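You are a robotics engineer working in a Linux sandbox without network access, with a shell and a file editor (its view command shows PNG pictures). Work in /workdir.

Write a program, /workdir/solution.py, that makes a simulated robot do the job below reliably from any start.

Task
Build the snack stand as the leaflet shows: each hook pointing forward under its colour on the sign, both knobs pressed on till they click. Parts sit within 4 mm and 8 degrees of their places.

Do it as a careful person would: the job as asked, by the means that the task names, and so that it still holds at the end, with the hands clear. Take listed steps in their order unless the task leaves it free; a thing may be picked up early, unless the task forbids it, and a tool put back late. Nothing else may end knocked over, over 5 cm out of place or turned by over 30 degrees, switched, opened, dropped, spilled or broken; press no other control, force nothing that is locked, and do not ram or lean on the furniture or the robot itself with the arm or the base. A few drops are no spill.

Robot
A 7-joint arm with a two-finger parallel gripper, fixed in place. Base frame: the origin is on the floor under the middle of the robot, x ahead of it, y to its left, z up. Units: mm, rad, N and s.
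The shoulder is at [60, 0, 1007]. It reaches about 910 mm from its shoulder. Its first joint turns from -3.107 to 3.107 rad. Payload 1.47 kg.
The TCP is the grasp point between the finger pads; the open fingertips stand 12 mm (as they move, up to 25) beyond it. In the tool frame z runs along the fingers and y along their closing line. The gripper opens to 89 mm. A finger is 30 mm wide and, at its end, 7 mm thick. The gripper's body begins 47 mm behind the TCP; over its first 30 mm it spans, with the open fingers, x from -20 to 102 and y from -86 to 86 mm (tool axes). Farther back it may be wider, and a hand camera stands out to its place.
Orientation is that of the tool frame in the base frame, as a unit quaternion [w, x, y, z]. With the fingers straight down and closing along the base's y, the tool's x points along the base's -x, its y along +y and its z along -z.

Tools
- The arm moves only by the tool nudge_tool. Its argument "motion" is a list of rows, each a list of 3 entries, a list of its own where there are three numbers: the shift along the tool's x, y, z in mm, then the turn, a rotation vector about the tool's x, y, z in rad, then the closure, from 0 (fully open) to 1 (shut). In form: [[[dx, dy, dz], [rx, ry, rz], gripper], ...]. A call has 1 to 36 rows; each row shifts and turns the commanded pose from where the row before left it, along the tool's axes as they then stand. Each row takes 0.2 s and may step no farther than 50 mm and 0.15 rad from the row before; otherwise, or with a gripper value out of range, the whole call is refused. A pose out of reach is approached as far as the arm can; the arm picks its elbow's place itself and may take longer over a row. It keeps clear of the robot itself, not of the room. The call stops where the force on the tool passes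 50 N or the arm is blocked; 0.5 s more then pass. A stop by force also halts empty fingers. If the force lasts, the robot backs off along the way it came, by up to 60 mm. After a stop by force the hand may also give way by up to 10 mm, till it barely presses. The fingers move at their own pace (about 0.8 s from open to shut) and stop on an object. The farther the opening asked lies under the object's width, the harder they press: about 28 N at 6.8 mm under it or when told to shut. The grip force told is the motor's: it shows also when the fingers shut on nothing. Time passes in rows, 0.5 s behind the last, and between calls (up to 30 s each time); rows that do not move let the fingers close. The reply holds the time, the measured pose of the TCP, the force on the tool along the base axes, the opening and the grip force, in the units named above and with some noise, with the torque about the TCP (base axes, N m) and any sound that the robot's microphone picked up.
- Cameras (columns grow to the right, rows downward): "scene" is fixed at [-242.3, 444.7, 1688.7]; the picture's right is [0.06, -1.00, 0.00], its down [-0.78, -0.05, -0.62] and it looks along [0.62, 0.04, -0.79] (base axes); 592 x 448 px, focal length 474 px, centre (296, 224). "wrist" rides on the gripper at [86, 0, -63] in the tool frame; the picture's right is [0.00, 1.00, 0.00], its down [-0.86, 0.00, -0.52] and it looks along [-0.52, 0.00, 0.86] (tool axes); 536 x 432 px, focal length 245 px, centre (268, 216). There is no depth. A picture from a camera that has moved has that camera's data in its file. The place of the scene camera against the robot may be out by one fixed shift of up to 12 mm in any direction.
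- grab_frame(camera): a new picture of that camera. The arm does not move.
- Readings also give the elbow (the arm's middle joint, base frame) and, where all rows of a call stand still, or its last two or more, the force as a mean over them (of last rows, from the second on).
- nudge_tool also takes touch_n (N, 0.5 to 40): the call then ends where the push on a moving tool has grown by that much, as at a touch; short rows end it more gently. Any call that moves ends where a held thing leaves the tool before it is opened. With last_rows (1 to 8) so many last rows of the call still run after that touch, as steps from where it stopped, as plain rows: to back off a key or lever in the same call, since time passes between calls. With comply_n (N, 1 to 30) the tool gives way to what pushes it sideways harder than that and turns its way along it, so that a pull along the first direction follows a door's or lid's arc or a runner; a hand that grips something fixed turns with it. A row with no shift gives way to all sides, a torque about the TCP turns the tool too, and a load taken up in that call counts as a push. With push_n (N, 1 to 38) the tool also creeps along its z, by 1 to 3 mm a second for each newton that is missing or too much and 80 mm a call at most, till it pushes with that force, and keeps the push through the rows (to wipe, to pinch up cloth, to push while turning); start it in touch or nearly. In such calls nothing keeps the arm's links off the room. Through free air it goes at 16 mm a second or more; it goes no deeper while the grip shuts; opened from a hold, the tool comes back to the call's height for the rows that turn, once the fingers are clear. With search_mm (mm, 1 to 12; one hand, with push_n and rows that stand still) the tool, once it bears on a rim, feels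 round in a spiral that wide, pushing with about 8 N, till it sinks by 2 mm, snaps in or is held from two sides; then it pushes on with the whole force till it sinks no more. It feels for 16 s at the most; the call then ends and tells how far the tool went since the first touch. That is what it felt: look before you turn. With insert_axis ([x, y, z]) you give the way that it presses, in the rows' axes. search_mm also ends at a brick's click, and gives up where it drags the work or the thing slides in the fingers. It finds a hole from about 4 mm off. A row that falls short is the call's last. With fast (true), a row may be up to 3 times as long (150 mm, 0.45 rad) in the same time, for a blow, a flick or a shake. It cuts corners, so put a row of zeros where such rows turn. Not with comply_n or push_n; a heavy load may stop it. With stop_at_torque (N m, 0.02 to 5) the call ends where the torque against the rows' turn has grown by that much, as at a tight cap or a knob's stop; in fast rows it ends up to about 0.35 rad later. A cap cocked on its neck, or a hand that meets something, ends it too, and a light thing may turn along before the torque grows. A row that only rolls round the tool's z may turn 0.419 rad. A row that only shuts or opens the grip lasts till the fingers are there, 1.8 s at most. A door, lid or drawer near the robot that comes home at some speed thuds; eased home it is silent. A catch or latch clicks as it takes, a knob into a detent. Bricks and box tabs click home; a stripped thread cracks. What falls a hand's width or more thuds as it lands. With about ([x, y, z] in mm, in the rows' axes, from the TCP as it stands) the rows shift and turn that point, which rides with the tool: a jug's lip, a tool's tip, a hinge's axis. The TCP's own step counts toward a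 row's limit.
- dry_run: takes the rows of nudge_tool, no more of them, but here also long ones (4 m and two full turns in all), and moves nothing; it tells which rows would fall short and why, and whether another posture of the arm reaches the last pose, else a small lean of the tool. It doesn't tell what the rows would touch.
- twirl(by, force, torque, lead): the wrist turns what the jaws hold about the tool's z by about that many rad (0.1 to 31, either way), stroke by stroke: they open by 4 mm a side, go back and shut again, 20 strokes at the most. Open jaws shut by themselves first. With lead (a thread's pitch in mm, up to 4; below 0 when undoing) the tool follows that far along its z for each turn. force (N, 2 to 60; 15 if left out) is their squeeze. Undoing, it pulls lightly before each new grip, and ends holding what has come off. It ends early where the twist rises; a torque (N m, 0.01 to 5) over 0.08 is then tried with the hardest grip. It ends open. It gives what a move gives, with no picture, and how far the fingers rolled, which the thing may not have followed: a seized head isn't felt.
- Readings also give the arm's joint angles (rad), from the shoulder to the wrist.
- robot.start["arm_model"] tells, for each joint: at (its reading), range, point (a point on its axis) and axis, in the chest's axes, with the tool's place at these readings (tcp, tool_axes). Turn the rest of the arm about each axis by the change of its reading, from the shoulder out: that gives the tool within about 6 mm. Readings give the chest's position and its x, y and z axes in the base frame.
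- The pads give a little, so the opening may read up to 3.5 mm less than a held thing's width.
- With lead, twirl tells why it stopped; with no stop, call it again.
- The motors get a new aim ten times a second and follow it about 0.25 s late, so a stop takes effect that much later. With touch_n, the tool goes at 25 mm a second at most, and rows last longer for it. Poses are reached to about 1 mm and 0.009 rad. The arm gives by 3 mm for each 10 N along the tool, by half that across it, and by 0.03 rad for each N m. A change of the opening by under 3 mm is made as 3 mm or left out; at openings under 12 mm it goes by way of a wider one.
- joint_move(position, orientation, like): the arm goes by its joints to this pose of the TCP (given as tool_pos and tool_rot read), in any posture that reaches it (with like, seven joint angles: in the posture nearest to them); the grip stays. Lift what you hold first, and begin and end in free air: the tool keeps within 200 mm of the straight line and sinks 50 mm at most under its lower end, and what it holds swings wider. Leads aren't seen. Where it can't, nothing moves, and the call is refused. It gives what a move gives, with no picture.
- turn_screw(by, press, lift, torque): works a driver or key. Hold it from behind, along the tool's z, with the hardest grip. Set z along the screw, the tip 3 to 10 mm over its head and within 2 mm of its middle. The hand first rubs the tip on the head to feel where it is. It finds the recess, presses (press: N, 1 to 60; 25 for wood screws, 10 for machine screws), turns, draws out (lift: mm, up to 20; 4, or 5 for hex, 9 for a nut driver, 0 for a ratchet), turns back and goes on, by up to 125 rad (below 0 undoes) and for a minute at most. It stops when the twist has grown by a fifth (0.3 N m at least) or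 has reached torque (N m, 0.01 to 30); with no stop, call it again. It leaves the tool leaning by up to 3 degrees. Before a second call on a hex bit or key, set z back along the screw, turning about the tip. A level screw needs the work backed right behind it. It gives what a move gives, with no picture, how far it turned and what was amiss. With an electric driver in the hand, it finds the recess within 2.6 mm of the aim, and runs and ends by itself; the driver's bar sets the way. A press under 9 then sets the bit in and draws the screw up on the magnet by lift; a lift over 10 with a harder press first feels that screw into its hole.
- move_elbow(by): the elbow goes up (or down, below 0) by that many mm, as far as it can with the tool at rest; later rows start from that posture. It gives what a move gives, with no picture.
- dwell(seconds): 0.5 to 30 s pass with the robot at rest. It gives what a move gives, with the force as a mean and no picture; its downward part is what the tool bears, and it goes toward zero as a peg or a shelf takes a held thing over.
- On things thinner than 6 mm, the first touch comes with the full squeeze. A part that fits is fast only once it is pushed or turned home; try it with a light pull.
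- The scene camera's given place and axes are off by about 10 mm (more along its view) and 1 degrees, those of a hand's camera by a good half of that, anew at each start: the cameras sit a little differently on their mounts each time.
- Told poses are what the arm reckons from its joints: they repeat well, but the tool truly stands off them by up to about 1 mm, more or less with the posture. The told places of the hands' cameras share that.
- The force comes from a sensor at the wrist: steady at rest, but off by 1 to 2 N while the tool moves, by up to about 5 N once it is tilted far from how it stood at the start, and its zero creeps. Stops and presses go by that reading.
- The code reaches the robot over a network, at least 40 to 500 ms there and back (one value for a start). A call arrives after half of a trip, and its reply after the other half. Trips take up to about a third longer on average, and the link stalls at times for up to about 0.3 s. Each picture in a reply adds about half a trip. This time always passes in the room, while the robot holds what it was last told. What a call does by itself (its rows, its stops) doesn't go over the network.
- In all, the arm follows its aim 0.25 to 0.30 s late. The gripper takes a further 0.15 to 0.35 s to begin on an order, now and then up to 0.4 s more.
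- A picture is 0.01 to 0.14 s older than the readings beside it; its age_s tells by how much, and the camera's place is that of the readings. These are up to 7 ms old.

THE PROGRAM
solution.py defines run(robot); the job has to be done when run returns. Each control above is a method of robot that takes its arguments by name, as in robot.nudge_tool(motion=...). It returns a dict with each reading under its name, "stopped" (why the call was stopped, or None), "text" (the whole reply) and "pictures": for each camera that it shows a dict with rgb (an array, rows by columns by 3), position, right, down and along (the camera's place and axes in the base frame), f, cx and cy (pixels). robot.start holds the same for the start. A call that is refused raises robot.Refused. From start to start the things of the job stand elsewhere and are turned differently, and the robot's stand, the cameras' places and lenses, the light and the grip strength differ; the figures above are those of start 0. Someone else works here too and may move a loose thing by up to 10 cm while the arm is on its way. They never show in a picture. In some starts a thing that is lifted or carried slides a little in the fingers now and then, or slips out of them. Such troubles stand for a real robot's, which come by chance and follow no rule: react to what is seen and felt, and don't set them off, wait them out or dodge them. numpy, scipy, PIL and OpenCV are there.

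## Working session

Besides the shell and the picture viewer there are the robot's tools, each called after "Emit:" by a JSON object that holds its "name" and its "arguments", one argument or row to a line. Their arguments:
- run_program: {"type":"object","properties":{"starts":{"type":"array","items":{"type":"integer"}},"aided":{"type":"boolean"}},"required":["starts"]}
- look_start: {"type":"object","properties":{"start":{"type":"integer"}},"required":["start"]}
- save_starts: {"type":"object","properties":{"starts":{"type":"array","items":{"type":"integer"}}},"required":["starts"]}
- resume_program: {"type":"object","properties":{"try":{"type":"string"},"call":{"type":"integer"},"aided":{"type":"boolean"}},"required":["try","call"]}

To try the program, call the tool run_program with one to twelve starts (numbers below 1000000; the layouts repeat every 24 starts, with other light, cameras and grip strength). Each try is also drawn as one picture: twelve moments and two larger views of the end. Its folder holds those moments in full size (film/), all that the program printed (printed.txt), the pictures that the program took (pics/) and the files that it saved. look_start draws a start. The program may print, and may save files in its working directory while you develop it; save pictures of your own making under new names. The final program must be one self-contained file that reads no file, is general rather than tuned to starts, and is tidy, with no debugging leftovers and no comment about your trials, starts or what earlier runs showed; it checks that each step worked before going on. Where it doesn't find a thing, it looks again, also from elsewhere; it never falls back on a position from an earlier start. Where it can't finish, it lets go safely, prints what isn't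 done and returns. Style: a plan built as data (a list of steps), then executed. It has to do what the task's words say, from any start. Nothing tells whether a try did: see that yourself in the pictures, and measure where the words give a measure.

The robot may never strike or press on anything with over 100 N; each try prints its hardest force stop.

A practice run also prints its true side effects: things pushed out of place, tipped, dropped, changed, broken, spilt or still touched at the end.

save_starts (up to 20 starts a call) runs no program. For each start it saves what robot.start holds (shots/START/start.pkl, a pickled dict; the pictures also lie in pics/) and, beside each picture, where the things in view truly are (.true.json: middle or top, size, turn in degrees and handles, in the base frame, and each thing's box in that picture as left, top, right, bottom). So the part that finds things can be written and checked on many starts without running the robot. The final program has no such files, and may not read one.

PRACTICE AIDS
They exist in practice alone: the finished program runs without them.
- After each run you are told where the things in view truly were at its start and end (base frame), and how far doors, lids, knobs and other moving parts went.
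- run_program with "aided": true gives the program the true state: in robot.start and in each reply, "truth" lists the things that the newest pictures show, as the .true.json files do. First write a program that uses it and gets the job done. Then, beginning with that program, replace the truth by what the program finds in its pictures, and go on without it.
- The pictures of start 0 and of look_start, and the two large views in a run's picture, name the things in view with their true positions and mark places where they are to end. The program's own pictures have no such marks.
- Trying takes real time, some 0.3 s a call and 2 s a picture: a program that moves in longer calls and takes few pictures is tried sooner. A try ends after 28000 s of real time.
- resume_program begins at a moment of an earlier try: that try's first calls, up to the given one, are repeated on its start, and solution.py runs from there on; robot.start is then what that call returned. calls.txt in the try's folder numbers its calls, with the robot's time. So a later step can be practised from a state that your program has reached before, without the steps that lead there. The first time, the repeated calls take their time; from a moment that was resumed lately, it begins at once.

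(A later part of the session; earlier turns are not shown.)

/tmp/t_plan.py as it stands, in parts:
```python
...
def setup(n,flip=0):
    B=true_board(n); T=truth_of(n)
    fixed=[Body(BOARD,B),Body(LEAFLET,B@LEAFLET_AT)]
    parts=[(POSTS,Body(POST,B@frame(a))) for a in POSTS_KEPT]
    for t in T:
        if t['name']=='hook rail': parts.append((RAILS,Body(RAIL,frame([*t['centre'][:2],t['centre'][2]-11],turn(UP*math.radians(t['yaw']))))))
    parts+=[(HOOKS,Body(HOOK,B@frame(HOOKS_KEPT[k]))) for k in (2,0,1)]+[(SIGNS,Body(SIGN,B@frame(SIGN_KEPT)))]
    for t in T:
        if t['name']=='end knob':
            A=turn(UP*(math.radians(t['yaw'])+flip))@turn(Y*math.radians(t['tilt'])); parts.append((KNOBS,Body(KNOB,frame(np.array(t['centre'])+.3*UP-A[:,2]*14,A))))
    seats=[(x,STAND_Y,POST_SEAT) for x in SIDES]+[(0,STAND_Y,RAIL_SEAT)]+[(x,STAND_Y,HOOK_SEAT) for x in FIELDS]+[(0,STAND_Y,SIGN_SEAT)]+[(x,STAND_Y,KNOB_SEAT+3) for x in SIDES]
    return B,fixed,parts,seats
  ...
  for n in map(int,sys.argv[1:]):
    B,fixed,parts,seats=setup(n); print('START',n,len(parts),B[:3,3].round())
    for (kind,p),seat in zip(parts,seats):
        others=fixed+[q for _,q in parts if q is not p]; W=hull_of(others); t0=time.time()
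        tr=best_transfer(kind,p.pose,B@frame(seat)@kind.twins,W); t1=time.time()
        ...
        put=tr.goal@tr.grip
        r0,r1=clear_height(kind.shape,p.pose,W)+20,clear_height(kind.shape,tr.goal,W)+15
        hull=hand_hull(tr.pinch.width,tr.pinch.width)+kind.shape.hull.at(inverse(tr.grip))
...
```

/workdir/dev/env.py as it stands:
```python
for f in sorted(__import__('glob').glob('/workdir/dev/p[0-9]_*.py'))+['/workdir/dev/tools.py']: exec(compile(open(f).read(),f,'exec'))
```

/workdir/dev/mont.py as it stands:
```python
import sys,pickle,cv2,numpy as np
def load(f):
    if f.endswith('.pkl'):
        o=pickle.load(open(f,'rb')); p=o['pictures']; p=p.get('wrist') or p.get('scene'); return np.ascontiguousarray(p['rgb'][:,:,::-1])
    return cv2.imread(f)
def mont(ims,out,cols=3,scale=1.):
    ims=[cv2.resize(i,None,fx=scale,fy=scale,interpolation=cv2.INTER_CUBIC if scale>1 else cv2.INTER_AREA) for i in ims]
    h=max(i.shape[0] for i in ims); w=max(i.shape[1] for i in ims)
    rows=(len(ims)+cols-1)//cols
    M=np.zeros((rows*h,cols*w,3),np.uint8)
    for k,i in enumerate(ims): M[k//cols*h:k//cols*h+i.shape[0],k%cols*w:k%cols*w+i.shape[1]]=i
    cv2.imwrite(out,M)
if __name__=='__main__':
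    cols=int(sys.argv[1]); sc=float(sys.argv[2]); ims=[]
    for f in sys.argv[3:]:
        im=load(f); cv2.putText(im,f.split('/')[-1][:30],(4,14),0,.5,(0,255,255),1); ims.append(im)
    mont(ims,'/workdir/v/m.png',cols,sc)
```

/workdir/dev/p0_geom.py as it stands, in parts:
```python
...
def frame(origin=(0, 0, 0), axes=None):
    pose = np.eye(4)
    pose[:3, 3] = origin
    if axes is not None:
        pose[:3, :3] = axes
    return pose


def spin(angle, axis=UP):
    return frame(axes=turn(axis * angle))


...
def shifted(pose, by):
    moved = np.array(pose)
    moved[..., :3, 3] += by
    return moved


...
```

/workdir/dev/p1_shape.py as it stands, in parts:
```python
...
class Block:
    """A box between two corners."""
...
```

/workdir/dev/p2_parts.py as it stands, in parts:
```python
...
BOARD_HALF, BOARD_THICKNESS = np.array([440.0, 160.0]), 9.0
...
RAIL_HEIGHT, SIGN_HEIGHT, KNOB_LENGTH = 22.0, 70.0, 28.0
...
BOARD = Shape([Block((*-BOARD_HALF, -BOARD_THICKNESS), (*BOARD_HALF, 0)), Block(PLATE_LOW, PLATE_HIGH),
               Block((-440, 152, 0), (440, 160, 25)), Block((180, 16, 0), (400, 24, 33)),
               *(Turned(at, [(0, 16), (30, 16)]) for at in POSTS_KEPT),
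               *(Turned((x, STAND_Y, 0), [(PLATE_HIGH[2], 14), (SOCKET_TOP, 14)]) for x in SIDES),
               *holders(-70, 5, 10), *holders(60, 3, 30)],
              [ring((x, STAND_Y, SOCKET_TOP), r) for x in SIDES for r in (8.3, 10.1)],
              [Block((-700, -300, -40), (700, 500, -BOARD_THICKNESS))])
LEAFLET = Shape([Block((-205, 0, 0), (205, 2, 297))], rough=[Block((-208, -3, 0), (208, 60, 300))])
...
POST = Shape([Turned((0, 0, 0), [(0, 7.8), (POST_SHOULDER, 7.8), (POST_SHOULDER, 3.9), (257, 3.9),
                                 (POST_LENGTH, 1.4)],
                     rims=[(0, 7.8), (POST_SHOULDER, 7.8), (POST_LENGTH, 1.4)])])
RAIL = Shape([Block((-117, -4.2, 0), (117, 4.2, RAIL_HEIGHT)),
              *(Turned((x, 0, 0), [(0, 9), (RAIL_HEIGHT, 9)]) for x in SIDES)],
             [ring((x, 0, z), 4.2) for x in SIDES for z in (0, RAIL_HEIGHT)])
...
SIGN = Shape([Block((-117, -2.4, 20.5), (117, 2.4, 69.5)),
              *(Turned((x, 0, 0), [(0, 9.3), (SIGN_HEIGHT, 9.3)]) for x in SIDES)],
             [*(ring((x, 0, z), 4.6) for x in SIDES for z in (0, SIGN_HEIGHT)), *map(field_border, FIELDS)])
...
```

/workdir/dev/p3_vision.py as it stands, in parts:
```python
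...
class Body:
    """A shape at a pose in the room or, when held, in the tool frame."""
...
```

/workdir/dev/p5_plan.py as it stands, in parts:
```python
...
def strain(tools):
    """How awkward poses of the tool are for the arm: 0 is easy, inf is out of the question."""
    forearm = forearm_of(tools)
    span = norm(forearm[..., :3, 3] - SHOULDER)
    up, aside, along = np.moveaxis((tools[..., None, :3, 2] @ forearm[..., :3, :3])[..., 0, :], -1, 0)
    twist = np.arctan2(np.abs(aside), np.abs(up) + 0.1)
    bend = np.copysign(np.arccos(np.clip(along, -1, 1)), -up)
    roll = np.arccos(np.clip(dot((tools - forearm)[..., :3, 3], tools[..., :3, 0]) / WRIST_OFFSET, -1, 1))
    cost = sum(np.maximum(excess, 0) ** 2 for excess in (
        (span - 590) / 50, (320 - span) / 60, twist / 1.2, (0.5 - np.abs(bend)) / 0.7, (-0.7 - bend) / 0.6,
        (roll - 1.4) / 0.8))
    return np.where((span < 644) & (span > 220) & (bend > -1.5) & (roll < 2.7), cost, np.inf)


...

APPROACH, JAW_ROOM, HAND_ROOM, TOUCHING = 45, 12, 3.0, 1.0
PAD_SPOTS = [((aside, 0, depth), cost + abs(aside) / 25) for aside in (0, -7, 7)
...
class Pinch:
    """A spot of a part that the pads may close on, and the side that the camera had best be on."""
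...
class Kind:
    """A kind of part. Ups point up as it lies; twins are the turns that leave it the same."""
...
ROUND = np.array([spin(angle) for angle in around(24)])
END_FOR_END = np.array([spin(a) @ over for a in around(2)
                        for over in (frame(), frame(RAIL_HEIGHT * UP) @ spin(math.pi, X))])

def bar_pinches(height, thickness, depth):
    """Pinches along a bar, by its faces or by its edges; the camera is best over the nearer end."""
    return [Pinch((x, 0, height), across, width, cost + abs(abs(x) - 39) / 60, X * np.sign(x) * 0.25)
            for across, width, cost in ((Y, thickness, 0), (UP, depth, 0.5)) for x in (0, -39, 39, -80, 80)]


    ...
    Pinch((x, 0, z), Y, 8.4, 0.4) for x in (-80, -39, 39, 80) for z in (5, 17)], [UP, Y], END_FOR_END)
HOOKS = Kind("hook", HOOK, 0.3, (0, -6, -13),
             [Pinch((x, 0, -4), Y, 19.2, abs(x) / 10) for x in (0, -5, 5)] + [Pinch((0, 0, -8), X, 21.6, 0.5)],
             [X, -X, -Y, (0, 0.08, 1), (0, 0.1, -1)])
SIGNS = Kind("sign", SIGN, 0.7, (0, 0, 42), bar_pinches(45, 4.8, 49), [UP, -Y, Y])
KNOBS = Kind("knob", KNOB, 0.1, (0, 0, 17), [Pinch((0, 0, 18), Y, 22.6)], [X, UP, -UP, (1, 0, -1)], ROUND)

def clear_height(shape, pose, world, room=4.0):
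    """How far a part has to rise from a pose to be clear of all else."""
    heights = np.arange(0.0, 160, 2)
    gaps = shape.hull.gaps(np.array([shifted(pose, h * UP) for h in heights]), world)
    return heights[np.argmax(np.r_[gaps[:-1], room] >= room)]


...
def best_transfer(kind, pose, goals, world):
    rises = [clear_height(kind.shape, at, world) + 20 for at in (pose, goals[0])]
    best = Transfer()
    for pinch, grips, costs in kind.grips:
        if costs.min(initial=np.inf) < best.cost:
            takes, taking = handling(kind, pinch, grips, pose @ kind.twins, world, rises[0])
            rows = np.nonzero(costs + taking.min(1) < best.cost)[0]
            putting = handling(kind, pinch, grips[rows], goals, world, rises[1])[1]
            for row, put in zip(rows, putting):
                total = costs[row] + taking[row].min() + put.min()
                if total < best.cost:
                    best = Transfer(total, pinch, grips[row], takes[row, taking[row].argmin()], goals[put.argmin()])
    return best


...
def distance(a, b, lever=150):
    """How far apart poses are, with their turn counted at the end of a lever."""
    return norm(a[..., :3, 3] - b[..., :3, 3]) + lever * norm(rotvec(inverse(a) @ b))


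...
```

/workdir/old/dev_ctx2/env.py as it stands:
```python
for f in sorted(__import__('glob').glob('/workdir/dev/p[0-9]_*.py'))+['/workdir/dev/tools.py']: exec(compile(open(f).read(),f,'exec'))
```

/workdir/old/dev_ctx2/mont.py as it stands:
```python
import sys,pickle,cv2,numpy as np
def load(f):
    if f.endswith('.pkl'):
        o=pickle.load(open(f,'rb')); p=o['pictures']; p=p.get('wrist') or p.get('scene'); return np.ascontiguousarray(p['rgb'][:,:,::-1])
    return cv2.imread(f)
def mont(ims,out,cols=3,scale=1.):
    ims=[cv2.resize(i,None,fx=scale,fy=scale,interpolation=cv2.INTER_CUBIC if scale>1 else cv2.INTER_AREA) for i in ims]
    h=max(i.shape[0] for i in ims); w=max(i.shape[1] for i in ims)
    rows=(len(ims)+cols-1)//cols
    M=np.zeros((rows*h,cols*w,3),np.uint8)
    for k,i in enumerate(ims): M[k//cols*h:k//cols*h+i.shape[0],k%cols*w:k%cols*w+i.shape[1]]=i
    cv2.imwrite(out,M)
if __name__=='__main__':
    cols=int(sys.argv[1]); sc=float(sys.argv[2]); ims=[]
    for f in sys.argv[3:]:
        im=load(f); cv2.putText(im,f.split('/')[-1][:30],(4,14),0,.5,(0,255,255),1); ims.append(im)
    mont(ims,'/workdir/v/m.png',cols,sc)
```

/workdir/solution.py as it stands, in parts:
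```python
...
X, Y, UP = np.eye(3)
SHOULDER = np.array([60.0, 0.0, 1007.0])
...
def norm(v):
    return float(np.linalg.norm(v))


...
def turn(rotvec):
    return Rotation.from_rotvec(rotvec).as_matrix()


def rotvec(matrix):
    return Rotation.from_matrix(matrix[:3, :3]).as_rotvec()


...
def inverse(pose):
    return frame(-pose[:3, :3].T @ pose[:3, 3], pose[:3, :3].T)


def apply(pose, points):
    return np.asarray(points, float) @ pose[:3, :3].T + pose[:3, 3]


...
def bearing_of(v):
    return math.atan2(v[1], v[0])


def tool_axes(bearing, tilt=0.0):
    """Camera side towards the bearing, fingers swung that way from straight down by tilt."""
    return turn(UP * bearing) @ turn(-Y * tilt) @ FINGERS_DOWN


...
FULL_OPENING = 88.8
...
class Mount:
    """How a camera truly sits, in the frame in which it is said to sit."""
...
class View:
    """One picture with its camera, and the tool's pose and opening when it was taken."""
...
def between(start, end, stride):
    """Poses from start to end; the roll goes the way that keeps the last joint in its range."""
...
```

```bash
cd /workdir/dev && python3 - <<'EOF'
s=open('p5_plan.py').read()
s=s.replace("(roll - 1.4) / 0.8))","(roll - 1.5) / 1.1))").replace("(roll < 2.7)","(roll < 2.85)").replace("twist / 1.2,","twist / 0.9,")
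a=s.index('def bar_pinches'); b=s.index('HOOKS = Kind')
s=s[:a]+'''def bar_pinches(*sections):
    """Pinches along a bar, for each (height, way across, width, cost); the camera is best over the nearer end."""
    return [Pinch((x, 0, z), across, width, cost + abs(abs(x) - 39) / 60, X * np.sign(x) * 0.25)
            for x in (-39, 39, 0, -70, 70, -98, 98) for z, across, width, cost in sections]


POSTS = Kind("post", POST, 1.2, (0, 0, 100),
             [Pinch((0, 0, 228), Y, 8), Pinch((0, 0, 135), Y, 15.6, 0.3), Pinch((0, 0, 100), Y, 15.6, 0.4)],
             [X], ROUND)
RAILS = Kind("rail", RAIL, 1.5, (0, 0, 11),
             bar_pinches((6, Y, 8.4, 0), (16, Y, 8.4, 0), (11, UP, RAIL_HEIGHT, 0.5)), [UP, Y], END_FOR_END)
'''+s[b:]
s=s.replace('SIGNS = Kind("sign", SIGN, 0.7, (0, 0, 42), bar_pinches(45, 4.8, 49), [UP, -Y, Y])','''SIGNS = Kind("sign", SIGN, 0.7, (0, 0, 42),
             bar_pinches((50, Y, 4.8, 0), (35, Y, 4.8, 0.2), (45, UP, 49, 0.5)), [UP, -Y, Y])''')
s=s.replace("rises = [clear_height(kind.shape, at, world) + 20 for at in (pose, goals[0])]","rises = [clear_height(kind.shape, at, world) + STANDOFF for at in (pose, goals[0])]")
s=s.replace("APPROACH, JAW_ROOM, HAND_ROOM, TOUCHING = 45, 12, 3.0, 1.0","APPROACH, STANDOFF, JAW_ROOM, HAND_ROOM = 45, 10, 12, 3.0")
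open('p5_plan.py','w').write(s)
s=open('p2_parts.py').read()
s=s.replace("[Block((-700, -300, -40), (700, 500, -BOARD_THICKNESS))])","[Block((-700, -300, -40), (700, 500, -BOARD_THICKNESS)), Block((-700, 330, 0), (700, 500, 600))])")
open('p2_parts.py','w').write(s)
s=open('/tmp/t_plan.py').read()
s=s.replace("fixed=[Body(BOARD,B),","fixed=[Body(BOARD,shifted(B,-2*UP)),").replace("W)+20,clear_height(kind.shape,tr.goal,W)+15","W)+10,clear_height(kind.shape,tr.goal,W)+10")
s=s.replace("setup(n); print","setup(n%100,math.pi*(n>=100)); print").replace("        others=fixed+","        if kind in (POSTS,HOOKS) or (n>=100 and kind is not KNOBS): p.pose=B@frame(seat); continue\n        others=fixed+")
open('/tmp/t_plan.py','w').write(s)
EOF
(python3 /tmp/t_plan.py $(seq 0 11) > /tmp/a.txt &  python3 /tmp/t_plan.py $(seq 12 23) > /tmp/b.txt; wait); cat /tmp/a.txt /tmp/b.txt | sed 's/\.0,/,/g; s/\.0\]/]/g' | cut -c1-175
```

```text
START 0 9 [392. 435. 749.]
   rail c=2.33 (-39, 0, 6) spot [ 0. 13.] | [-305, -24, 29] tilt 0.00 roll 1.8 s=0.00 | [39, 100, 194] tilt 0.00 roll 1.6 s=0.01 rise 12,118.0 route None t=1.4,0.1
   sign c=1.76 (-39, 0, 50) spot [0. 8.] | [-330, 60, 57] tilt 0.52 roll 1.6 s=0.41 | [-35, 100, 244] tilt 0.52 roll 1.6 s=0.38 rise 22,96.0 route None t=0.8,0.1
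   knob NONE ([88.5, -69.9, 11.3], [-1311, 1140, 1311])
   knob c=2.69 (0, 0, 18) spot [ 0. 15.] | [143, -54, 26] tilt 0.00 roll 0.2 s=0.00 | [125, 85, 278] tilt 1.57 roll -0.0 s=0.70 rise 14,22.0 route 3 t=0.2,0.1
START 1 9 [428. 400. 749.]
   rail c=2.14 (0, 0, 6) spot [ 0. 13.] | [-347, -83, 29] tilt 0.00 roll 1.6 s=0.00 | [0, 100, 194] tilt 0.00 roll 1.6 s=0.01 rise 22,118.0 route 2 t=0.7,0.1
   sign c=1.44 (-39, 0, 35) spot [0. 8.] | [-332, 60, 43] tilt 0.26 roll 1.6 s=0.10 | [-37, 100, 230] tilt 0.26 roll 1.6 s=0.17 rise 22,96.0 route None t=0.2,0.1
   knob c=4.44 (0, 0, 18) spot [ 0. 15.] | [-2, -147, 26] tilt 0.00 roll 0.1 s=0.00 | [-138, 92, 278] tilt 1.57 roll 2.1 s=2.44 rise 14,22.0 route 3 t=0.3,0.1
   knob c=4.41 (0, 0, 18) spot [ 0. 15.] | [79, -129, 26] tilt 0.00 roll -0.3 s=0.00 | [140, 96, 278] tilt 1.57 roll -1.8 s=2.38 rise 14,22.0 route 3 t=0.2,0.1
START 2 9 [435. -70. 749.]
   rail c=1.22 (0, 0, 16) spot [ 0. 13.] | [-338, -123, 29] tilt 0.00 roll 1.6 s=0.22 | [-0, 100, 194] tilt 0.00 roll -1.6 s=0.00 rise 14,118.0 route 3 t=1,0.1
   sign c=-0.11 (-39, 0, 50) spot [0. 8.] | [-334, 60, 58] tilt 0.00 roll 1.6 s=0.00 | [-39, 100, 245] tilt 0.00 roll 1.6 s=0.02 rise 22,96.0 route 3 t=0,0.1
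   knob NONE ([-70.8, -137.9, 11.3], [-1273, 1167, 1273])
   knob c=4.60 (0, 0, 18) spot [ 0. 15.] | [186, -162, 26] tilt 0.00 roll -0.6 s=1.11 | [140, 96, 278] tilt 1.57 roll -1.8 s=1.46 rise 14,22.0 route 3 t=0.2,0.1
START 3 9 [392. 364. 749.]
   rail NONE ([-334, 97.2, 0], [0, 0, 35])
   sign c=0.12 (-39, 0, 50) spot [0. 8.] | [-334, 60, 58] tilt 0.00 roll 1.6 s=0.00 | [-39, 100, 245] tilt 0.00 roll 1.6 s=0.00 rise 22,96.0 route 4 t=0.1,0.1
   knob c=2.84 (0, 0, 18) spot [ 0. 15.] | [128, -105, 26] tilt 0.00 roll -1.2 s=0.00 | [-121, 85, 278] tilt 1.57 roll 0.3 s=0.86 rise 14,22.0 route 3 t=0.4,0.1
   knob c=3.72 (0, 0, 18) spot [ 0. 15.] | [77, -81, 26] tilt 0.00 roll -2.6 s=0.80 | [121, 85, 278] tilt 1.57 roll -0.3 s=0.94 rise 14,22.0 route 4 t=0.3,0.1
START 4 9 [428. 400. 749.]
   rail c=2.14 (0, 0, 6) spot [ 0. 13.] | [-311, -14, 29] tilt 0.00 roll 1.8 s=0.00 | [0, 100, 194] tilt 0.00 roll 1.6 s=0.01 rise 12,118.0 route 2 t=0.7,0.1
   sign c=1.44 (-39, 0, 35) spot [0. 8.] | [-332, 60, 43] tilt 0.26 roll 1.6 s=0.10 | [-37, 100, 230] tilt 0.26 roll 1.6 s=0.17 rise 22,96.0 route None t=0.2,0.1
   knob c=2.59 (0, 0, 18) spot [ 0. 15.] | [14, -129, 26] tilt 0.00 roll -0.7 s=0.00 | [-121, 85, 278] tilt 1.57 roll 0.3 s=0.61 rise 14,22.0 route 3 t=0.4,0.1
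   knob c=2.67 (0, 0, 18) spot [ 0. 15.] | [68, -128, 26] tilt 0.00 roll 0.8 s=0.00 | [121, 85, 278] tilt 1.57 roll -0.3 s=0.69 rise 14,22.0 route 3 t=0.3,0.1
START 5 9 [428. 329. 749.]
   rail c=1.10 (0, 0, 6) spot [ 0. 16.] | [-295, -70, 32] tilt 0.00 roll 1.6 s=0.00 | [0, 100, 197] tilt 0.00 roll -1.6 s=0.00 rise 22,118.0 route 3 t=0.6,0.1
   sign c=0.08 (-39, 0, 50) spot [0. 8.] | [-334, 60, 58] tilt 0.00 roll 1.6 s=0.00 | [-39, 100, 245] tilt 0.00 roll 1.6 s=0.00 rise 22,96.0 route 3 t=0.1,0.1
   knob c=3.60 (0, 0, 18) spot [ 0. 15.] | [-8, -125, 26] tilt 0.00 roll 2.2 s=0.66 | [-121, 85, 278] tilt 1.57 roll 0.3 s=0.95 rise 14,22.0 route 3 t=0.3,0.1
   knob NONE ([152.8, -178.6, 14.5], [733, 2190, -334])
START 6 9 [392. 364. 749.]
   rail c=1.10 (0, 0, 6) spot [ 0. 16.] | [-295, -70, 32] tilt 0.00 roll 1.6 s=0.00 | [0, 100, 197] tilt 0.00 roll 1.6 s=0.00 rise 22,118.0 route 4 t=0.6,0.1
   sign c=0.12 (-39, 0, 50) spot [0. 8.] | [-334, 60, 58] tilt 0.00 roll 1.6 s=0.00 | [-39, 100, 245] tilt 0.00 roll 1.6 s=0.00 rise 22,96.0 route 4 t=0.1,0.1
   knob c=3.45 (0, 0, 18) spot [ 0. 15.] | [-103, -158, 26] tilt 0.00 roll 2.3 s=0.61 | [-121, 85, 278] tilt 1.57 roll 0.3 s=0.86 rise 14,22.0 route 3 t=0.3,0.1
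   knob c=2.68 (0, 0, 18) spot [ 0. 18.] | [98, -128, 30] tilt 0.26 roll 0.7 s=0.07 | [120, 83, 283] tilt 1.31 roll -0.3 s=0.11 rise 12,22.0 route 3 t=0.3,0.1
START 7 9 [392. 364. 749.]
   rail c=1.27 (39, 0, 6) spot [ 0. 16.] | [-340, -35, 32] tilt 0.00 roll 2.0 s=0.00 | [39, 100, 197] tilt 0.00 roll 1.6 s=0.01 rise 22,118.0 route 3 t=0.6,0.1
   sign c=0.12 (-39, 0, 50) spot [0. 8.] | [-334, 60, 58] tilt 0.00 roll 1.6 s=0.00 | [-39, 100, 245] tilt 0.00 roll 1.6 s=0.00 rise 22,96.0 route 4 t=0.1,0.1
   knob c=2.84 (0, 0, 18) spot [ 0. 15.] | [54, -73, 26] tilt 0.00 roll -1.5 s=0.00 | [-121, 85, 278] tilt 1.57 roll 0.3 s=0.86 rise 14,22.0 route 3 t=0.4,0.1
   knob c=2.98 (0, 0, 18) spot [ 0. 15.] | [-134, -145, 26] tilt 0.00 roll -0.4 s=0.06 | [121, 85, 278] tilt 1.57 roll -0.3 s=0.94 rise 14,22.0 route 3 t=0.3,0.1
START 8 9 [322. 435. 749.]
   rail c=1.21 (0, 0, 6) spot [ 0. 16.] | [-284, -75, 32] tilt 0.00 roll 1.1 s=0.00 | [0, 100, 197] tilt 0.00 roll 1.6 s=0.00 rise 12,118.0 route 3 t=0.6,0.1
   sign c=0.36 (-39, 0, 50) spot [-0.  8.] | [-332, 60, 58] tilt 0.26 roll 1.6 s=0.14 | [-37, 100, 245] tilt 0.26 roll 1.6 s=0.07 rise 22,96.0 route 4 t=0.1,0.2
   knob NONE ([101.1, -78.9, 11.3], [-1424, 1054, 1424])
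   knob c=2.94 (0, 0, 18) spot [ 0. 15.] | [146, -77, 26] tilt 0.00 roll 0.1 s=0.00 | [125, 85, 278] tilt 1.57 roll -0.0 s=0.96 rise 14,22.0 route 3 t=0.2,0.1
START 9 9 [392. 435. 749.]
   rail c=2.33 (-39, 0, 6) spot [ 0. 13.] | [-325, -10, 29] tilt 0.00 roll 1.8 s=0.00 | [39, 100, 194] tilt 0.00 roll 1.6 s=0.01 rise 12,118.0 route None t=0.7,0.1
   sign c=1.76 (-39, 0, 50) spot [0. 8.] | [-330, 60, 57] tilt 0.52 roll 1.6 s=0.41 | [-35, 100, 244] tilt 0.52 roll 1.6 s=0.38 rise 22,96.0 route None t=0.2,0.1
   knob c=2.86 (0, 0, 18) spot [ 0. 15.] | [-142, -142, 26] tilt 0.00 roll 2.6 s=0.33 | [-121, 85, 278] tilt 1.57 roll 0.3 s=0.55 rise 14,22.0 route 2 t=0.3,0.1
   knob c=4.11 (0, 0, 18) spot [ 0. 15.] | [79, -143, 26] tilt 0.00 roll -2.8 s=1.42 | [125, 85, 278] tilt 1.57 roll -0.0 s=0.70 rise 14,22.0 route 3 t=0.3,0.1
START 10 9 [428. 400. 749.]
   rail c=2.05 (0, 0, 6) spot [ 0. 13.] | [-342, -108, 29] tilt 0.00 roll 1.9 s=0.00 | [0, 100, 194] tilt 0.00 roll 1.6 s=0.01 rise 24,118.0 route 2 t=0.6,0.0
   sign c=1.44 (-39, 0, 35) spot [0. 8.] | [-332, 60, 43] tilt 0.26 roll 1.6 s=0.10 | [-37, 100, 230] tilt 0.26 roll 1.6 s=0.17 rise 22,96.0 route None t=0.2,0.1
   knob NONE ([47.7, -54.5, 11.3], [-192, 1562, 192])
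   knob c=2.67 (0, 0, 18) spot [ 0. 15.] | [-103, -118, 26] tilt 0.00 roll 1.2 s=0.00 | [121, 85, 278] tilt 1.57 roll -0.3 s=0.69 rise 14,22.0 route 3 t=0.3,0.1
START 11 9 [428. 400. 749.]
   rail c=2.14 (0, 0, 6) spot [ 0. 13.] | [-351, -131, 29] tilt 0.00 roll 1.4 s=0.00 | [0, 100, 194] tilt 0.00 roll 1.6 s=0.01 rise 12,118.0 route 2 t=0.7,0.0
   sign c=1.44 (-39, 0, 35) spot [0. 8.] | [-332, 60, 43] tilt 0.26 roll 1.6 s=0.10 | [-37, 100, 230] tilt 0.26 roll 1.6 s=0.17 rise 22,96.0 route None t=0.2,0.1
   knob c=2.59 (0, 0, 18) spot [ 0. 15.] | [203, -113, 26] tilt 0.00 roll -1.9 s=0.00 | [-121, 85, 278] tilt 1.57 roll 0.3 s=0.61 rise 14,22.0 route 3 t=0.3,0.1
   knob c=2.67 (0, 0, 18) spot [ 0. 15.] | [255, -69, 26] tilt 0.00 roll -1.3 s=0.00 | [121, 85, 278] tilt 1.57 roll -0.3 s=0.69 rise 14,22.0 route 3 t=0.2,0.1
START 12 9 [485. -20. 749.]
   rail c=1.06 (0, 0, 6) spot [ 0. 16.] | [-323, -125, 32] tilt 0.00 roll 1.3 s=0.00 | [0, 100, 197] tilt 0.00 roll -1.6 s=0.00 rise 12,118.0 route 4 t=1.4,0.1
   sign c=-0.13 (-39, 0, 50) spot [0. 8.] | [-334, 60, 58] tilt 0.00 roll 1.6 s=0.00 | [-39, 100, 245] tilt 0.00 roll 1.6 s=0.00 rise 22,96.0 route 3 t=0.5,0.1
   knob NONE ([-130.4, -147.9, 11.3], [233, 1558, -233])
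   knob NONE ([45.6, -119.8, 11.3], [1449, 1034, -1449])
START 13 9 [428. 400. 749.]
   rail c=2.47 (39, 0, 6) spot [-0. 16.] | [-363, -9, 31] tilt 0.26 roll 1.7 s=0.11 | [-35, 100, 197] tilt 0.26 roll 1.6 s=0.10 rise 12,118.0 route 2 t=0.7,0.1
   sign c=1.44 (-39, 0, 35) spot [0. 8.] | [-332, 60, 43] tilt 0.26 roll 1.6 s=0.10 | [-37, 100, 230] tilt 0.26 roll 1.6 s=0.17 rise 22,96.0 route None t=0.2,0.1
   knob c=2.71 (0, 0, 18) spot [ 0. 15.] | [118, -108, 26] tilt 0.00 roll 1.7 s=0.12 | [-121, 85, 278] tilt 1.57 roll 0.3 s=0.61 rise 14,22.0 route 3 t=0.4,0.1
   knob c=2.67 (0, 0, 18) spot [ 0. 15.] | [171, -125, 26] tilt 0.00 roll -0.1 s=0.00 | [121, 85, 278] tilt 1.57 roll -0.3 s=0.69 rise 14,22.0 route 3 t=0.2,0.1
START 14 9 [463. 364. 749.]
   rail c=2.30 (-39, 0, 6) spot [ 0. 13.] | [-337, -8, 29] tilt 0.00 roll 1.4 s=0.00 | [-39, 100, 194] tilt 0.00 roll -1.6 s=0.02 rise 12,118.0 route None t=0.7,0.1
   sign c=1.75 (39, 0, 35) spot [0. 8.] | [-258, 60, 43] tilt 0.26 roll -1.6 s=0.41 | [37, 100, 230] tilt 0.26 roll -1.6 s=0.17 rise 22,96.0 route None t=0.2,0.1
   knob c=3.18 (0, 0, 18) spot [ 0. 15.] | [131, -157, 26] tilt 0.00 roll 1.9 s=0.50 | [-121, 85, 278] tilt 1.57 roll 0.3 s=0.70 rise 14,22.0 route 3 t=0.3,0.1
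   knob c=2.65 (0, 0, 18) spot [ 0. 15.] | [-153, -109, 26] tilt 0.00 roll 2.1 s=0.06 | [121, 85, 278] tilt 1.57 roll -0.3 s=0.60 rise 14,22.0 route 3 t=0.3,0.1
START 15 9 [392. 364. 749.]
   rail c=1.10 (0, 0, 6) spot [ 0. 16.] | [-311, -60, 32] tilt 0.00 roll 1.9 s=0.00 | [0, 100, 197] tilt 0.00 roll 1.6 s=0.00 rise 22,118.0 route 4 t=0.6,0.1
   sign c=0.12 (-39, 0, 50) spot [0. 8.] | [-334, 60, 58] tilt 0.00 roll 1.6 s=0.00 | [-39, 100, 245] tilt 0.00 roll 1.6 s=0.00 rise 22,96.0 route 4 t=0.1,0.1
   knob c=3.79 (0, 0, 18) spot [ 0. 15.] | [42, -104, 26] tilt 0.00 roll -2.6 s=0.95 | [-121, 85, 278] tilt 1.57 roll 0.3 s=0.86 rise 14,22.0 route 3 t=0.5,0.1
   knob c=3.83 (0, 0, 18) spot [ 0. 15.] | [-123, -115, 26] tilt 0.00 roll -2.2 s=0.91 | [121, 85, 278] tilt 1.57 roll -0.3 s=0.94 rise 14,22.0 route 3 t=0.3,0.1
START 16 9 [357. 400. 749.]
   rail c=1.12 (0, 0, 6) spot [ 0. 16.] | [-343, -35, 32] tilt 0.00 roll 1.4 s=0.00 | [0, 100, 197] tilt 0.00 roll 1.6 s=0.00 rise 22,118.0 route 3 t=0.5,0.1
   sign c=0.23 (-39, 0, 50) spot [-0.  8.] | [-332, 60, 58] tilt 0.26 roll 1.6 s=0.08 | [-37, 100, 245] tilt 0.26 roll 1.6 s=0.08 rise 22,96.0 route 3 t=0,0.1
   knob c=3.46 (0, 0, 18) spot [ 0. 15.] | [-91, -108, 26] tilt 0.00 roll -2.0 s=0.68 | [-121, 85, 278] tilt 1.57 roll 0.3 s=0.80 rise 14,22.0 route 3 t=0.3,0.1
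   knob c=3.03 (0, 0, 18) spot [ 0. 15.] | [143, -120, 26] tilt 0.00 roll 0.4 s=0.08 | [125, 85, 278] tilt 1.57 roll -0.0 s=0.98 rise 14,22.0 route 3 t=0.3,0.1
START 17 9 [357. 400. 749.]
   rail c=1.12 (0, 0, 6) spot [ 0. 16.] | [-361, -137, 32] tilt 0.00 roll 1.7 s=0.00 | [0, 100, 197] tilt 0.00 roll 1.6 s=0.00 rise 12,118.0 route 2 t=0.5,0.0
   sign c=0.23 (-39, 0, 50) spot [-0.  8.] | [-332, 60, 58] tilt 0.26 roll 1.6 s=0.08 | [-37, 100, 245] tilt 0.26 roll 1.6 s=0.08 rise 22,96.0 route 3 t=0,0.1
   knob c=4.74 (0, 0, 18) spot [ 0. 15.] | [143, -147, 26] tilt 0.00 roll -0.6 s=0.53 | [-138, 92, 278] tilt 1.57 roll 2.1 s=2.20 rise 14,22.0 route 3 t=0.2,0.1
   knob NONE ([-88.9, 165.9, 2.3], [-975, 1342, 975])
START 18 9 [286. 400. 749.]
   rail c=1.06 (0, 0, 6) spot [ 0. 16.] | [-291, -130, 32] tilt 0.00 roll 1.6 s=0.00 | [0, 100, 197] tilt 0.00 roll 1.6 s=0.00 rise 12,118.0 route 2 t=0.6,0.0
   sign c=-0.02 (-39, 0, 50) spot [0. 8.] | [-334, 60, 58] tilt 0.00 roll 1.6 s=0.09 | [-39, 100, 245] tilt 0.00 roll 1.6 s=0.00 rise 22,96.0 route 4 t=0,0.2
   knob NONE ([170.9, -156, 11.3], [-1894, 561, 1894])
   knob c=4.44 (0, 0, 18) spot [-7. 15.] | [220, -112, 26] tilt 0.00 roll -0.9 s=0.73 | [121, 85, 286] tilt 1.57 roll -0.3 s=1.52 rise 14,22.0 route 3 t=0.3,0.1
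START 19 9 [435.  80. 749.]
   rail c=1.00 (0, 0, 6) spot [ 0. 13.] | [-328, -108, 29] tilt 0.00 roll 1.6 s=0.00 | [-0, 100, 194] tilt 0.00 roll 1.6 s=0.00 rise 14,118.0 route 3 t=0.7,0.1
   sign c=-0.13 (-39, 0, 50) spot [0. 8.] | [-334, 60, 58] tilt 0.00 roll 1.6 s=0.00 | [-39, 100, 245] tilt 0.00 roll 1.6 s=0.00 rise 22,96.0 route 3 t=0,0.1
   knob NONE ([-101.1, -136.8, 11.3], [-1828, 647, 1828])
   knob NONE ([183, -143.8, 11.3], [2213, 19, -2213])
START 20 9 [428. 400. 749.]
   rail c=2.14 (0, 0, 6) spot [ 0. 13.] | [-350, -107, 29] tilt 0.00 roll 2.1 s=0.00 | [0, 100, 194] tilt 0.00 roll 1.6 s=0.01 rise 14,118.0 route 2 t=0.5,0.0
   sign c=1.44 (-39, 0, 35) spot [0. 8.] | [-332, 60, 43] tilt 0.26 roll 1.6 s=0.10 | [-37, 100, 230] tilt 0.26 roll 1.6 s=0.17 rise 22,96.0 route None t=0.2,0.1
   knob c=4.44 (0, 0, 18) spot [ 0. 15.] | [163, -87, 26] tilt 0.00 roll -0.3 s=0.00 | [-138, 92, 278] tilt 1.57 roll 2.1 s=2.44 rise 14,22.0 route 3 t=0.2,0.1
   knob c=2.67 (0, 0, 18) spot [ 0. 15.] | [256, -112, 26] tilt 0.00 roll -0.4 s=0.00 | [121, 85, 278] tilt 1.57 roll -0.3 s=0.69 rise 14,22.0 route 3 t=0.1,0.1
START 21 9 [428. 400. 749.]
   rail c=2.14 (0, 0, 6) spot [ 0. 13.] | [-306, -80, 29] tilt 0.00 roll 0.6 s=0.00 | [0, 100, 194] tilt 0.00 roll 1.6 s=0.01 rise 12,118.0 route 2 t=0.7,0.1
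   sign c=1.44 (-39, 0, 35) spot [0. 8.] | [-332, 60, 43] tilt 0.26 roll 1.6 s=0.10 | [-37, 100, 230] tilt 0.26 roll 1.6 s=0.17 rise 22,96.0 route None t=0.2,0.1
   knob c=2.59 (0, 0, 18) spot [ 0. 15.] | [109, -90, 26] tilt 0.00 roll -1.6 s=0.00 | [-121, 85, 278] tilt 1.57 roll 0.3 s=0.61 rise 14,22.0 route 3 t=0.4,0.1
   knob c=4.01 (0, 0, 18) spot [ 0. 15.] | [170, -93, 26] tilt 0.00 roll -3.1 s=1.33 | [121, 85, 278] tilt 1.57 roll -0.3 s=0.69 rise 14,22.0 route 3 t=0.2,0.1
START 22 9 [392. 364. 749.]
   rail NONE ([-360.8, 97.2, 0], [0, 0, 3107])
   sign c=0.12 (-39, 0, 50) spot [0. 8.] | [-334, 60, 58] tilt 0.00 roll 1.6 s=0.00 | [-39, 100, 245] tilt 0.00 roll 1.6 s=0.00 rise 22,96.0 route 4 t=0.1,0.1
   knob c=3.03 (0, 0, 18) spot [ 0. 15.] | [14, -123, 26] tilt 0.00 roll -1.3 s=0.19 | [-121, 85, 278] tilt 1.57 roll 0.3 s=0.86 rise 14,22.0 route 3 t=0.3,0.1
   knob c=3.39 (0, 0, 18) spot [ 0. 15.] | [-224, -191, 18] tilt 0.00 roll 3.0 s=0.57 | [121, 85, 278] tilt 1.57 roll -0.3 s=0.94 rise 12,22.0 route 3 t=0.3,0.1
START 23 9 [435. 130. 749.]
   rail c=1.06 (0, 0, 6) spot [ 0. 16.] | [-261, -92, 32] tilt 0.00 roll 1.2 s=0.00 | [0, 100, 197] tilt 0.00 roll 1.6 s=0.00 rise 22,118.0 route 3 t=0.6,0.1
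   sign c=-0.13 (-39, 0, 50) spot [0. 8.] | [-334, 60, 58] tilt 0.00 roll 1.6 s=0.00 | [-39, 100, 245] tilt 0.00 roll 1.6 s=0.00 rise 22,96.0 route 3 t=0,0.1
   knob NONE ([169, -116.5, 11.3], [27, 1571, -27])
   knob NONE ([127.5, -104.6, 11.3], [1959, 470, -1959])
```

```bash
cd /workdir && python3 dev/mont.py 2 1 shots/17/pics/000_scene.png shots/22/pics/000_scene.png shots/3/pics/000_scene.png shots/2/pics/000_scene.png
```

```text
(no output)
```

View /workdir/v/m.png

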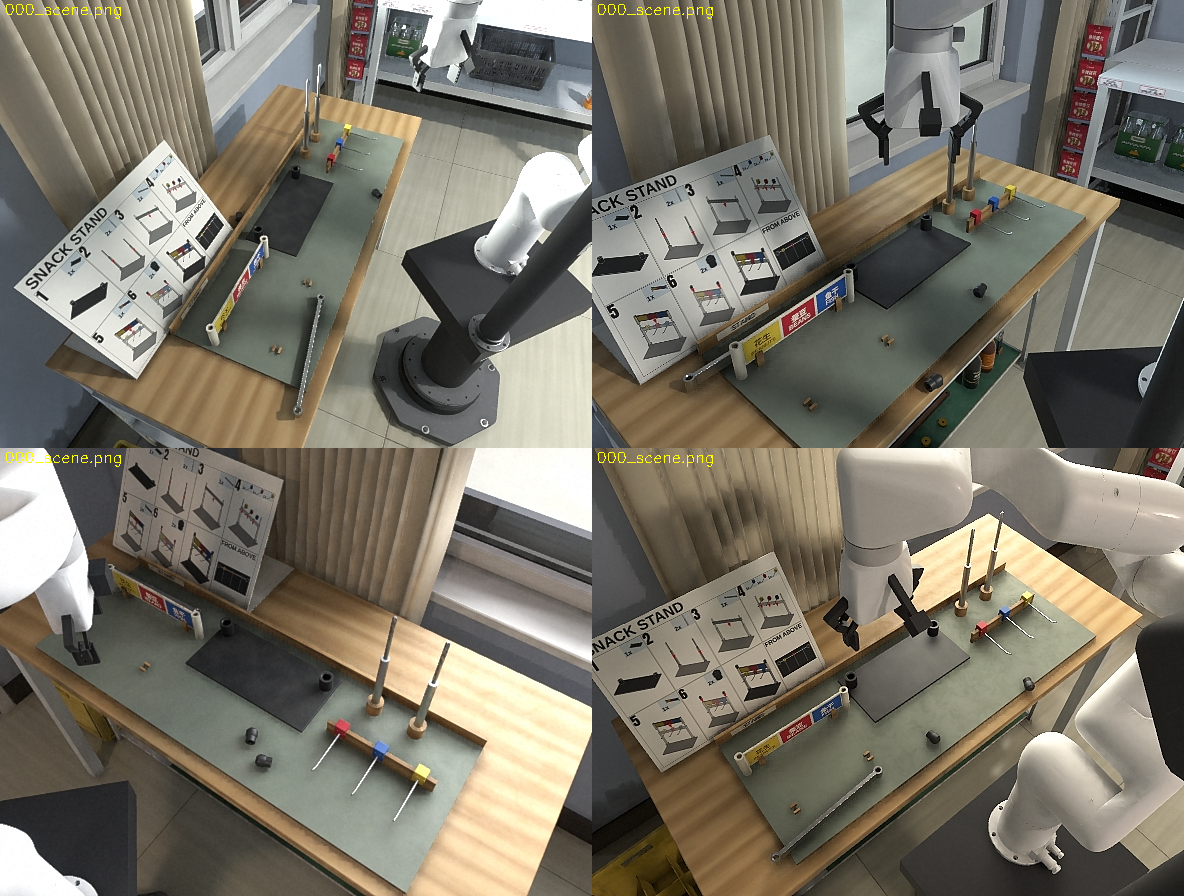

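```bash
cd /workdir/dev && cat > p6_arm.py <<'EOF'


# ---------------------------------------------------------------- the arm

class Trouble(Exception):
    """A step did not go as it should."""


def pose_in(reply):
    w, x, y, z = reply["tool_rot"]
    return frame(reply["tool_pos"], Rotation.from_quat([x, y, z, w]).as_matrix())


def blend(a, b, share):
    step = inverse(a) @ b
    return a @ frame(share * step[:3, 3], turn(share * rotvec(step)))


class Arm:
    """The robot's controls in terms of poses. Aim is the commanded pose, as well as it is known."""

    def __init__(self, robot):
        self.robot, self.closure = robot, 0.0
        self.mount, self.lens, self.bias = Mount(), None, frame()
        self.note(robot.start)
        self.aim = self.pose

    def note(self, reply):
        self.reply, self.pose = reply, pose_in(reply) @ self.bias
        self.opening, self.force = reply["opening"], np.array(reply["ft_force"], float)

    def run_rows(self, poses, **options):
        """Tells whether the rows ran to their end; only a touch that was asked for may end them early."""
        steps = [inverse(a) @ b for a, b in zip([self.aim, *poses], poses)]
        rows = [[step[:3, 3].tolist(), rotvec(step).tolist(), self.closure] for step in steps]
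        self.note(self.robot.nudge_tool(motion=rows, **options))
        stopped = self.reply["stopped"] or ""
        short = "out of reach" in self.reply["text"] or (not stopped and distance(self.pose, poses[-1]) > 20)
        self.aim = self.pose if stopped or short else blend(poses[-1], self.pose, 0.5)
        if short or (stopped and "as much as was asked" not in stopped):
            raise Trouble(stopped or "the arm fell short")
        return not stopped

    def move(self, *goals, stride=30.0, **options):
        """Goes through the goals in straight lines, with a pause at each corner."""
        poses = [self.aim]
        for goal in goals:
            poses += [*between(poses[-1], goal, stride), goal]
        return all(self.run_rows(poses[i:-1][:36], **options) for i in range(1, len(poses) - 1, 36))

    def line_up(self, goal, points, tolerance=0.7):
        """Trims the tool's pose till the points (tool frame) stand over their places at the goal."""
        for _ in range(5):
            if norm((apply(self.pose, points) - apply(goal, points))[:, :2]).max() < tolerance:
                break
            self.move(goal, stride=8, touch_n=6)

    def swing_to(self, goal, joints):
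        x, y, z, w = Rotation.from_matrix(goal[:3, :3]).as_quat()
        self.note(self.robot.joint_move(position=goal[:3, 3].tolist(), orientation=[w, x, y, z], like=joints))
        self.aim = self.pose

    def set_opening(self, opening):
        closure = float(np.clip(1 - opening / FULL_OPENING, 0, 1))
        if closure != self.closure:
            self.closure = closure
            self.run_rows([self.aim])

    def look(self):
        """A wrist picture. Its told place is finer than the tool's, so the tool's pose follows it."""
        view = View(self.robot.grab_frame(camera="wrist")["pictures"]["wrist"], self.mount, self.pose, self.opening)
        if self.lens is not None:
            view.tool = view.told @ inverse(self.lens)
            change = inverse(self.pose) @ view.tool
            self.pose, self.aim, self.bias = view.tool, self.aim @ change, self.bias @ change
        return view
EOF
cat > debug.py <<'EOF'


import pickle as _pk, time as _time
np.set_printoptions(suppress=True,precision=2,linewidth=200)
class Spy:
    def __init__(s,r):
        s.r=r; s.start=r.start; s.Refused=r.Refused; s.n=0; s.last=r.start; s.truth=r.start.get('truth'); s.tag=''; s.quiet=False
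    def __getattr__(s,name):
        f=getattr(s.r,name)
        def call(**k):
            o=f(**k); s.n+=1
            if o.get('truth'): s.truth=o['truth']
            if name=='grab_frame':
                o2=dict(o); o2['tool']=pose_in(s.last); o2['opening']=s.last['opening']; _pk.dump(o2,open(f'p{s.n:03d}.pkl','wb')); print(f'  #{s.n} picture',k['camera'])
            elif 'tool_pos' in o and name!='dry_run':
                s.last=o
                known=('time_s','tool_pos','tool_rot','ft_force','moment','opening','finger_force','joint angles','elbow','chest','joints allow','mean force')
                extra=[l.replace('the force on the tool changed by as much as was asked; the commanded pose now lies on the row\'s line, as far along as the tool got','TOUCH') for l in o['text'].split('\n') if not l.startswith(known)]
                opt={a:b for a,b in k.items() if a not in('motion','position','orientation','like')}
                if not s.quiet: print(f"  #{s.n} {name[:5]}{len(k.get('motion',[]))} {opt or ''} t={o['time_s']} p={o['tool_pos']} F={o['ft_force']} M={o['moment']} o={o['opening']}/{o['finger_force']} q={np.round(o['joint angles'],1).tolist()} ez={o['elbow'][2]:.0f}",*extra)
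            return o
        return call
EOF
cat > exp2.py <<'EOF'
def run(robot):
    robot=Spy(robot); robot.quiet=True; a=Arm(robot)
    H=frame((400,-70,1110),tool_axes(0,.3))
    def home():
        try: a.move(shifted(a.aim,UP*(1100-a.aim[2,3])))
        except Trouble as t: print('   up',t)
        try: a.swing_to(H,[0,-.3,0,2,0,1.3,0])
        except robot.Refused as e: print('   refused',e)
    def dry(goal):
        ps=between(a.aim,goal,30); st=[inverse(p)@q for p,q in zip([a.aim,*ps],ps)]
        return robot.dry_run(motion=[[s[:3,3].tolist(),rotvec(s).tolist(),0] for s in st[:36]])
    def test(tag,*goals):
        home(); t0=a.reply['time_s']; r='ok'
        try:
            if len(goals)>1: a.move(*goals[:-1])
            d=dry(goals[-1]); a.move(goals[-1])
        except Trouble as t: r=str(t)+' | '+[l for l in a.reply['text'].split('\n') if 'reach' in l or 'stopp' in l].__repr__()[:200]; d=locals().get('d',{'text':''})
        print(tag,'s=%.1f'%strain(goals[-1]),'q',np.round(a.reply['joint angles'],1).tolist(),'ez %.0f'%a.reply['elbow'][2],'err %.1f'%distance(a.pose,goals[-1]),'t %.1f'%(a.reply['time_s']-t0),r,'| DRY',d['text'][:150].replace('\n',' '))
    home(); print(dry(frame((300,-30,800),tool_axes(0))))
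    for x,y in ((275,-20),(330,-20)):
        for roll in (0,1.5,2.4,3.0,-2.4):
            g=frame((x,y,790),tool_axes(bearing_of(np.array([x,y,0])-SHOULDER)+roll)); test(f'pick {x},{y} roll {roll}',shifted(g,UP*100),g)
    for roll in (2.6,3.05,-3.05):
        g=frame((480,-20,900),tool_axes(roll)); test(f'pick 480 roll {roll}',g)
    for b,flip in ((0,0),(.5,0),(1.0,0),(-.8,0),(0,3.0),(.9,3.14),(1.3,3.14)):
        g=frame((520,55,1030),tool_axes(b,1.57))@spin(flip); test(f'put b {b} flip {flip}',shifted(g,UP*40),g)
    home()
EOF
cat p[0-6]_*.py debug.py exp2.py > ../solution.py; python3 -c "exec(open('../solution.py').read())"
```

```text
(no output)
```

Emit:
{"name": "run_program", "arguments": {
  "starts": [2],
  "aided": true
}}

```text
start 2: the program ran to its end; ended at 239 s after 102 calls; force stops 0; side effects: none; picture: runs/008_start2/film.png
truly, at the start (base frame, mm): stand post middle [545.0, -300.0, 880.0], turned -90.0 degrees; stand post middle [545.0, -390.0, 880.0], turned -90.0 degrees; packet hook middle [409.0, -440.0, 778.0], turned -90.0 degrees; packet hook middle [409.0, -280.0, 778.0], turned -90.0 degrees; packet hook middle [409.0, -360.0, 778.0], turned -90.0 degrees; hook rail middle [312.0, 268.0, 760.0], turned 94.0 degrees; snack sign middle [495.0, 225.0, 784.0], turned -90.0 degrees; end knob middle [311.0, 2.0, 760.0], turned 5.0 degrees; end knob middle [276.0, -258.0, 760.0], turned 148.0 degrees; grey work board middle [435.0, -70.0, 761.0], turned -90.0 degrees; stand foot middle [492.0, -70.0, 768.0], turned -90.0 degrees
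truly, at the end (base frame, mm): stand post middle [545.0, -300.0, 880.0], turned -90.0 degrees; stand post middle [545.0, -390.0, 880.0], turned -90.0 degrees; packet hook middle [409.0, -440.0, 778.0], turned -90.0 degrees; packet hook middle [409.0, -280.0, 778.0], turned -90.0 degrees; packet hook middle [409.0, -360.0, 778.0], turned -90.0 degrees; hook rail middle [312.0, 268.0, 760.0], turned 94.0 degrees; snack sign middle [495.0, 225.0, 784.0], turned -90.0 degrees; end knob middle [311.0, 2.0, 760.0], turned 5.0 degrees; end knob middle [276.0, -258.0, 760.0], turned 148.0 degrees; grey work board middle [435.0, -70.0, 761.0], turned -90.0 degrees; stand foot middle [492.0, -70.0, 768.0], turned -90.0 degrees
truly, parts that move: left curtain slides from 0 (shut) to 806 (open) mm: 644.6 at the start, 644.6 to 644.6 on the way, 644.6 at the end
': [290.0, 145.0, 38.0], 'yaw': -90.0, 'tilt': 0, 'foot_top_z': [749.0, 787.0]}], 'pictures': {}}
pick 275,-20 roll 0 s=inf q [-0.2, -0.6, 0.2, 3.1, 0.2, 0.6, -0.1] ez 1283 err 1.7 t 4.1 ok | DRY every row is in reach
pick 275,-20 roll 1.5 s=inf q [0.1, -0.6, -0.3, 3.1, -0.3, 0.6, -1.3] ez 1281 err 1.9 t 5.2 ok | DRY every row is in reach
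pick 275,-20 roll 2.4 s=inf q [0.2, -0.6, -0.5, 3.1, -0.5, 0.6, -2.1] ez 1276 err 1.3 t 7.0 ok | DRY every row is in reach
pick 275,-20 roll 3.0 s=inf q [0.4, -0.6, -0.7, 3.1, -0.7, 0.7, -2.6] ez 1267 err 1.0 t 8.4 ok | DRY every row is in reach
pick 275,-20 roll -2.4 s=inf q [-0.3, -0.6, 0.3, 3.1, 0.3, 0.6, 2.2] ez 1281 err 1.3 t 7.5 ok | DRY every row is in reach
pick 330,-20 roll 0 s=inf q [-0.3, -0.3, 0.2, 2.9, 0.1, 0.5, -0.1] ez 1302 err 0.6 t 3.8 ok | DRY every row is in reach
pick 330,-20 roll 1.5 s=inf q [0.1, -0.3, -0.2, 2.9, -0.2, 0.5, -1.4] ez 1302 err 3.3 t 5.2 ok | DRY every row is in reach
pick 330,-20 roll 2.4 s=inf q [0.4, -0.3, -0.5, 2.9, -0.3, 0.5, -2.2] ez 1299 err 1.3 t 7.1 ok | DRY every row is in reach
pick 330,-20 roll 3.0 s=inf q [0.5, -0.4, -0.7, 2.9, -0.4, 0.5, -2.7] ez 1296 err 1.8 t 8.2 ok | DRY every row is in reach
pick 330,-20 roll -2.4 s=inf q [-0.5, -0.3, 0.5, 2.9, 0.3, 0.5, 2.2] ez 1300 err 0.8 t 7.3 ok | DRY every row is in reach
pick 480 roll 2.6 s=1.1 q [0.3, -0.1, -0.3, 2.3, -0.0, 0.9, -2.6] ez 1303 err 2.7 t 6.2 ok | DRY every row is in reach
pick 480 roll 3.05 s=inf q [0.3, -0.1, -0.4, 2.3, -0.0, 0.9, -3.1] ez 1303 err 2.7 t 7.0 ok | DRY every row is in reach
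pick 480 roll -3.05 s=inf q [-1.0, -0.1, 0.9, 2.3, 0.1, 0.9, 2.9] ez 1302 err 1.3 t 7.1 ok | DRY every row is in reach
put b 0 flip 0 s=4.2 q [0.2, 0.2, 0.1, 2.8, 0.3, -1.5, -0.0] ez 1285 err 1.2 t 4.5 ok | DRY every row is in reach
put b 0.5 flip 0 s=3.1 q [1.5, -1.6, -1.4, 2.9, 0.2, -0.8, -1.6] ez 1009 err 1.2 t 4.9 ok | DRY every row is in reach
put b 1.0 flip 0 s=inf q [0.9, -0.2, -1.2, 2.5, 1.6, 1.3, -2.5] ez 1298 err 1.7 t 5.6 ok | DRY every row is in reach
put b -0.8 flip 0 s=inf q [-0.7, -0.2, 1.4, 2.5, -1.6, 1.3, 2.5] ez 1297 err 0.4 t 5.7 ok | DRY every row is in reach
put b 0 flip 3.0 s=inf q [0.7, 0.2, -0.5, 2.8, 0.3, -1.4, 3.1] ez 1284 err 1.2 t 8.4 ok | DRY every row is in reach
put b 0.9 flip 3.14 s=5.1 q [-0.1, -0.1, -0.3, 2.6, 1.8, 1.4, 0.7] ez 1304 err 1.0 t 7.2 ok | DRY every row is in reach
put b 1.3 flip 3.14 s=2.2 q [-0.2, 0.2, -0.2, 2.2, 1.4, 1.7, 0.7] ez 1288 err 0.9 t 6.6 ok | DRY every row is in reach
```

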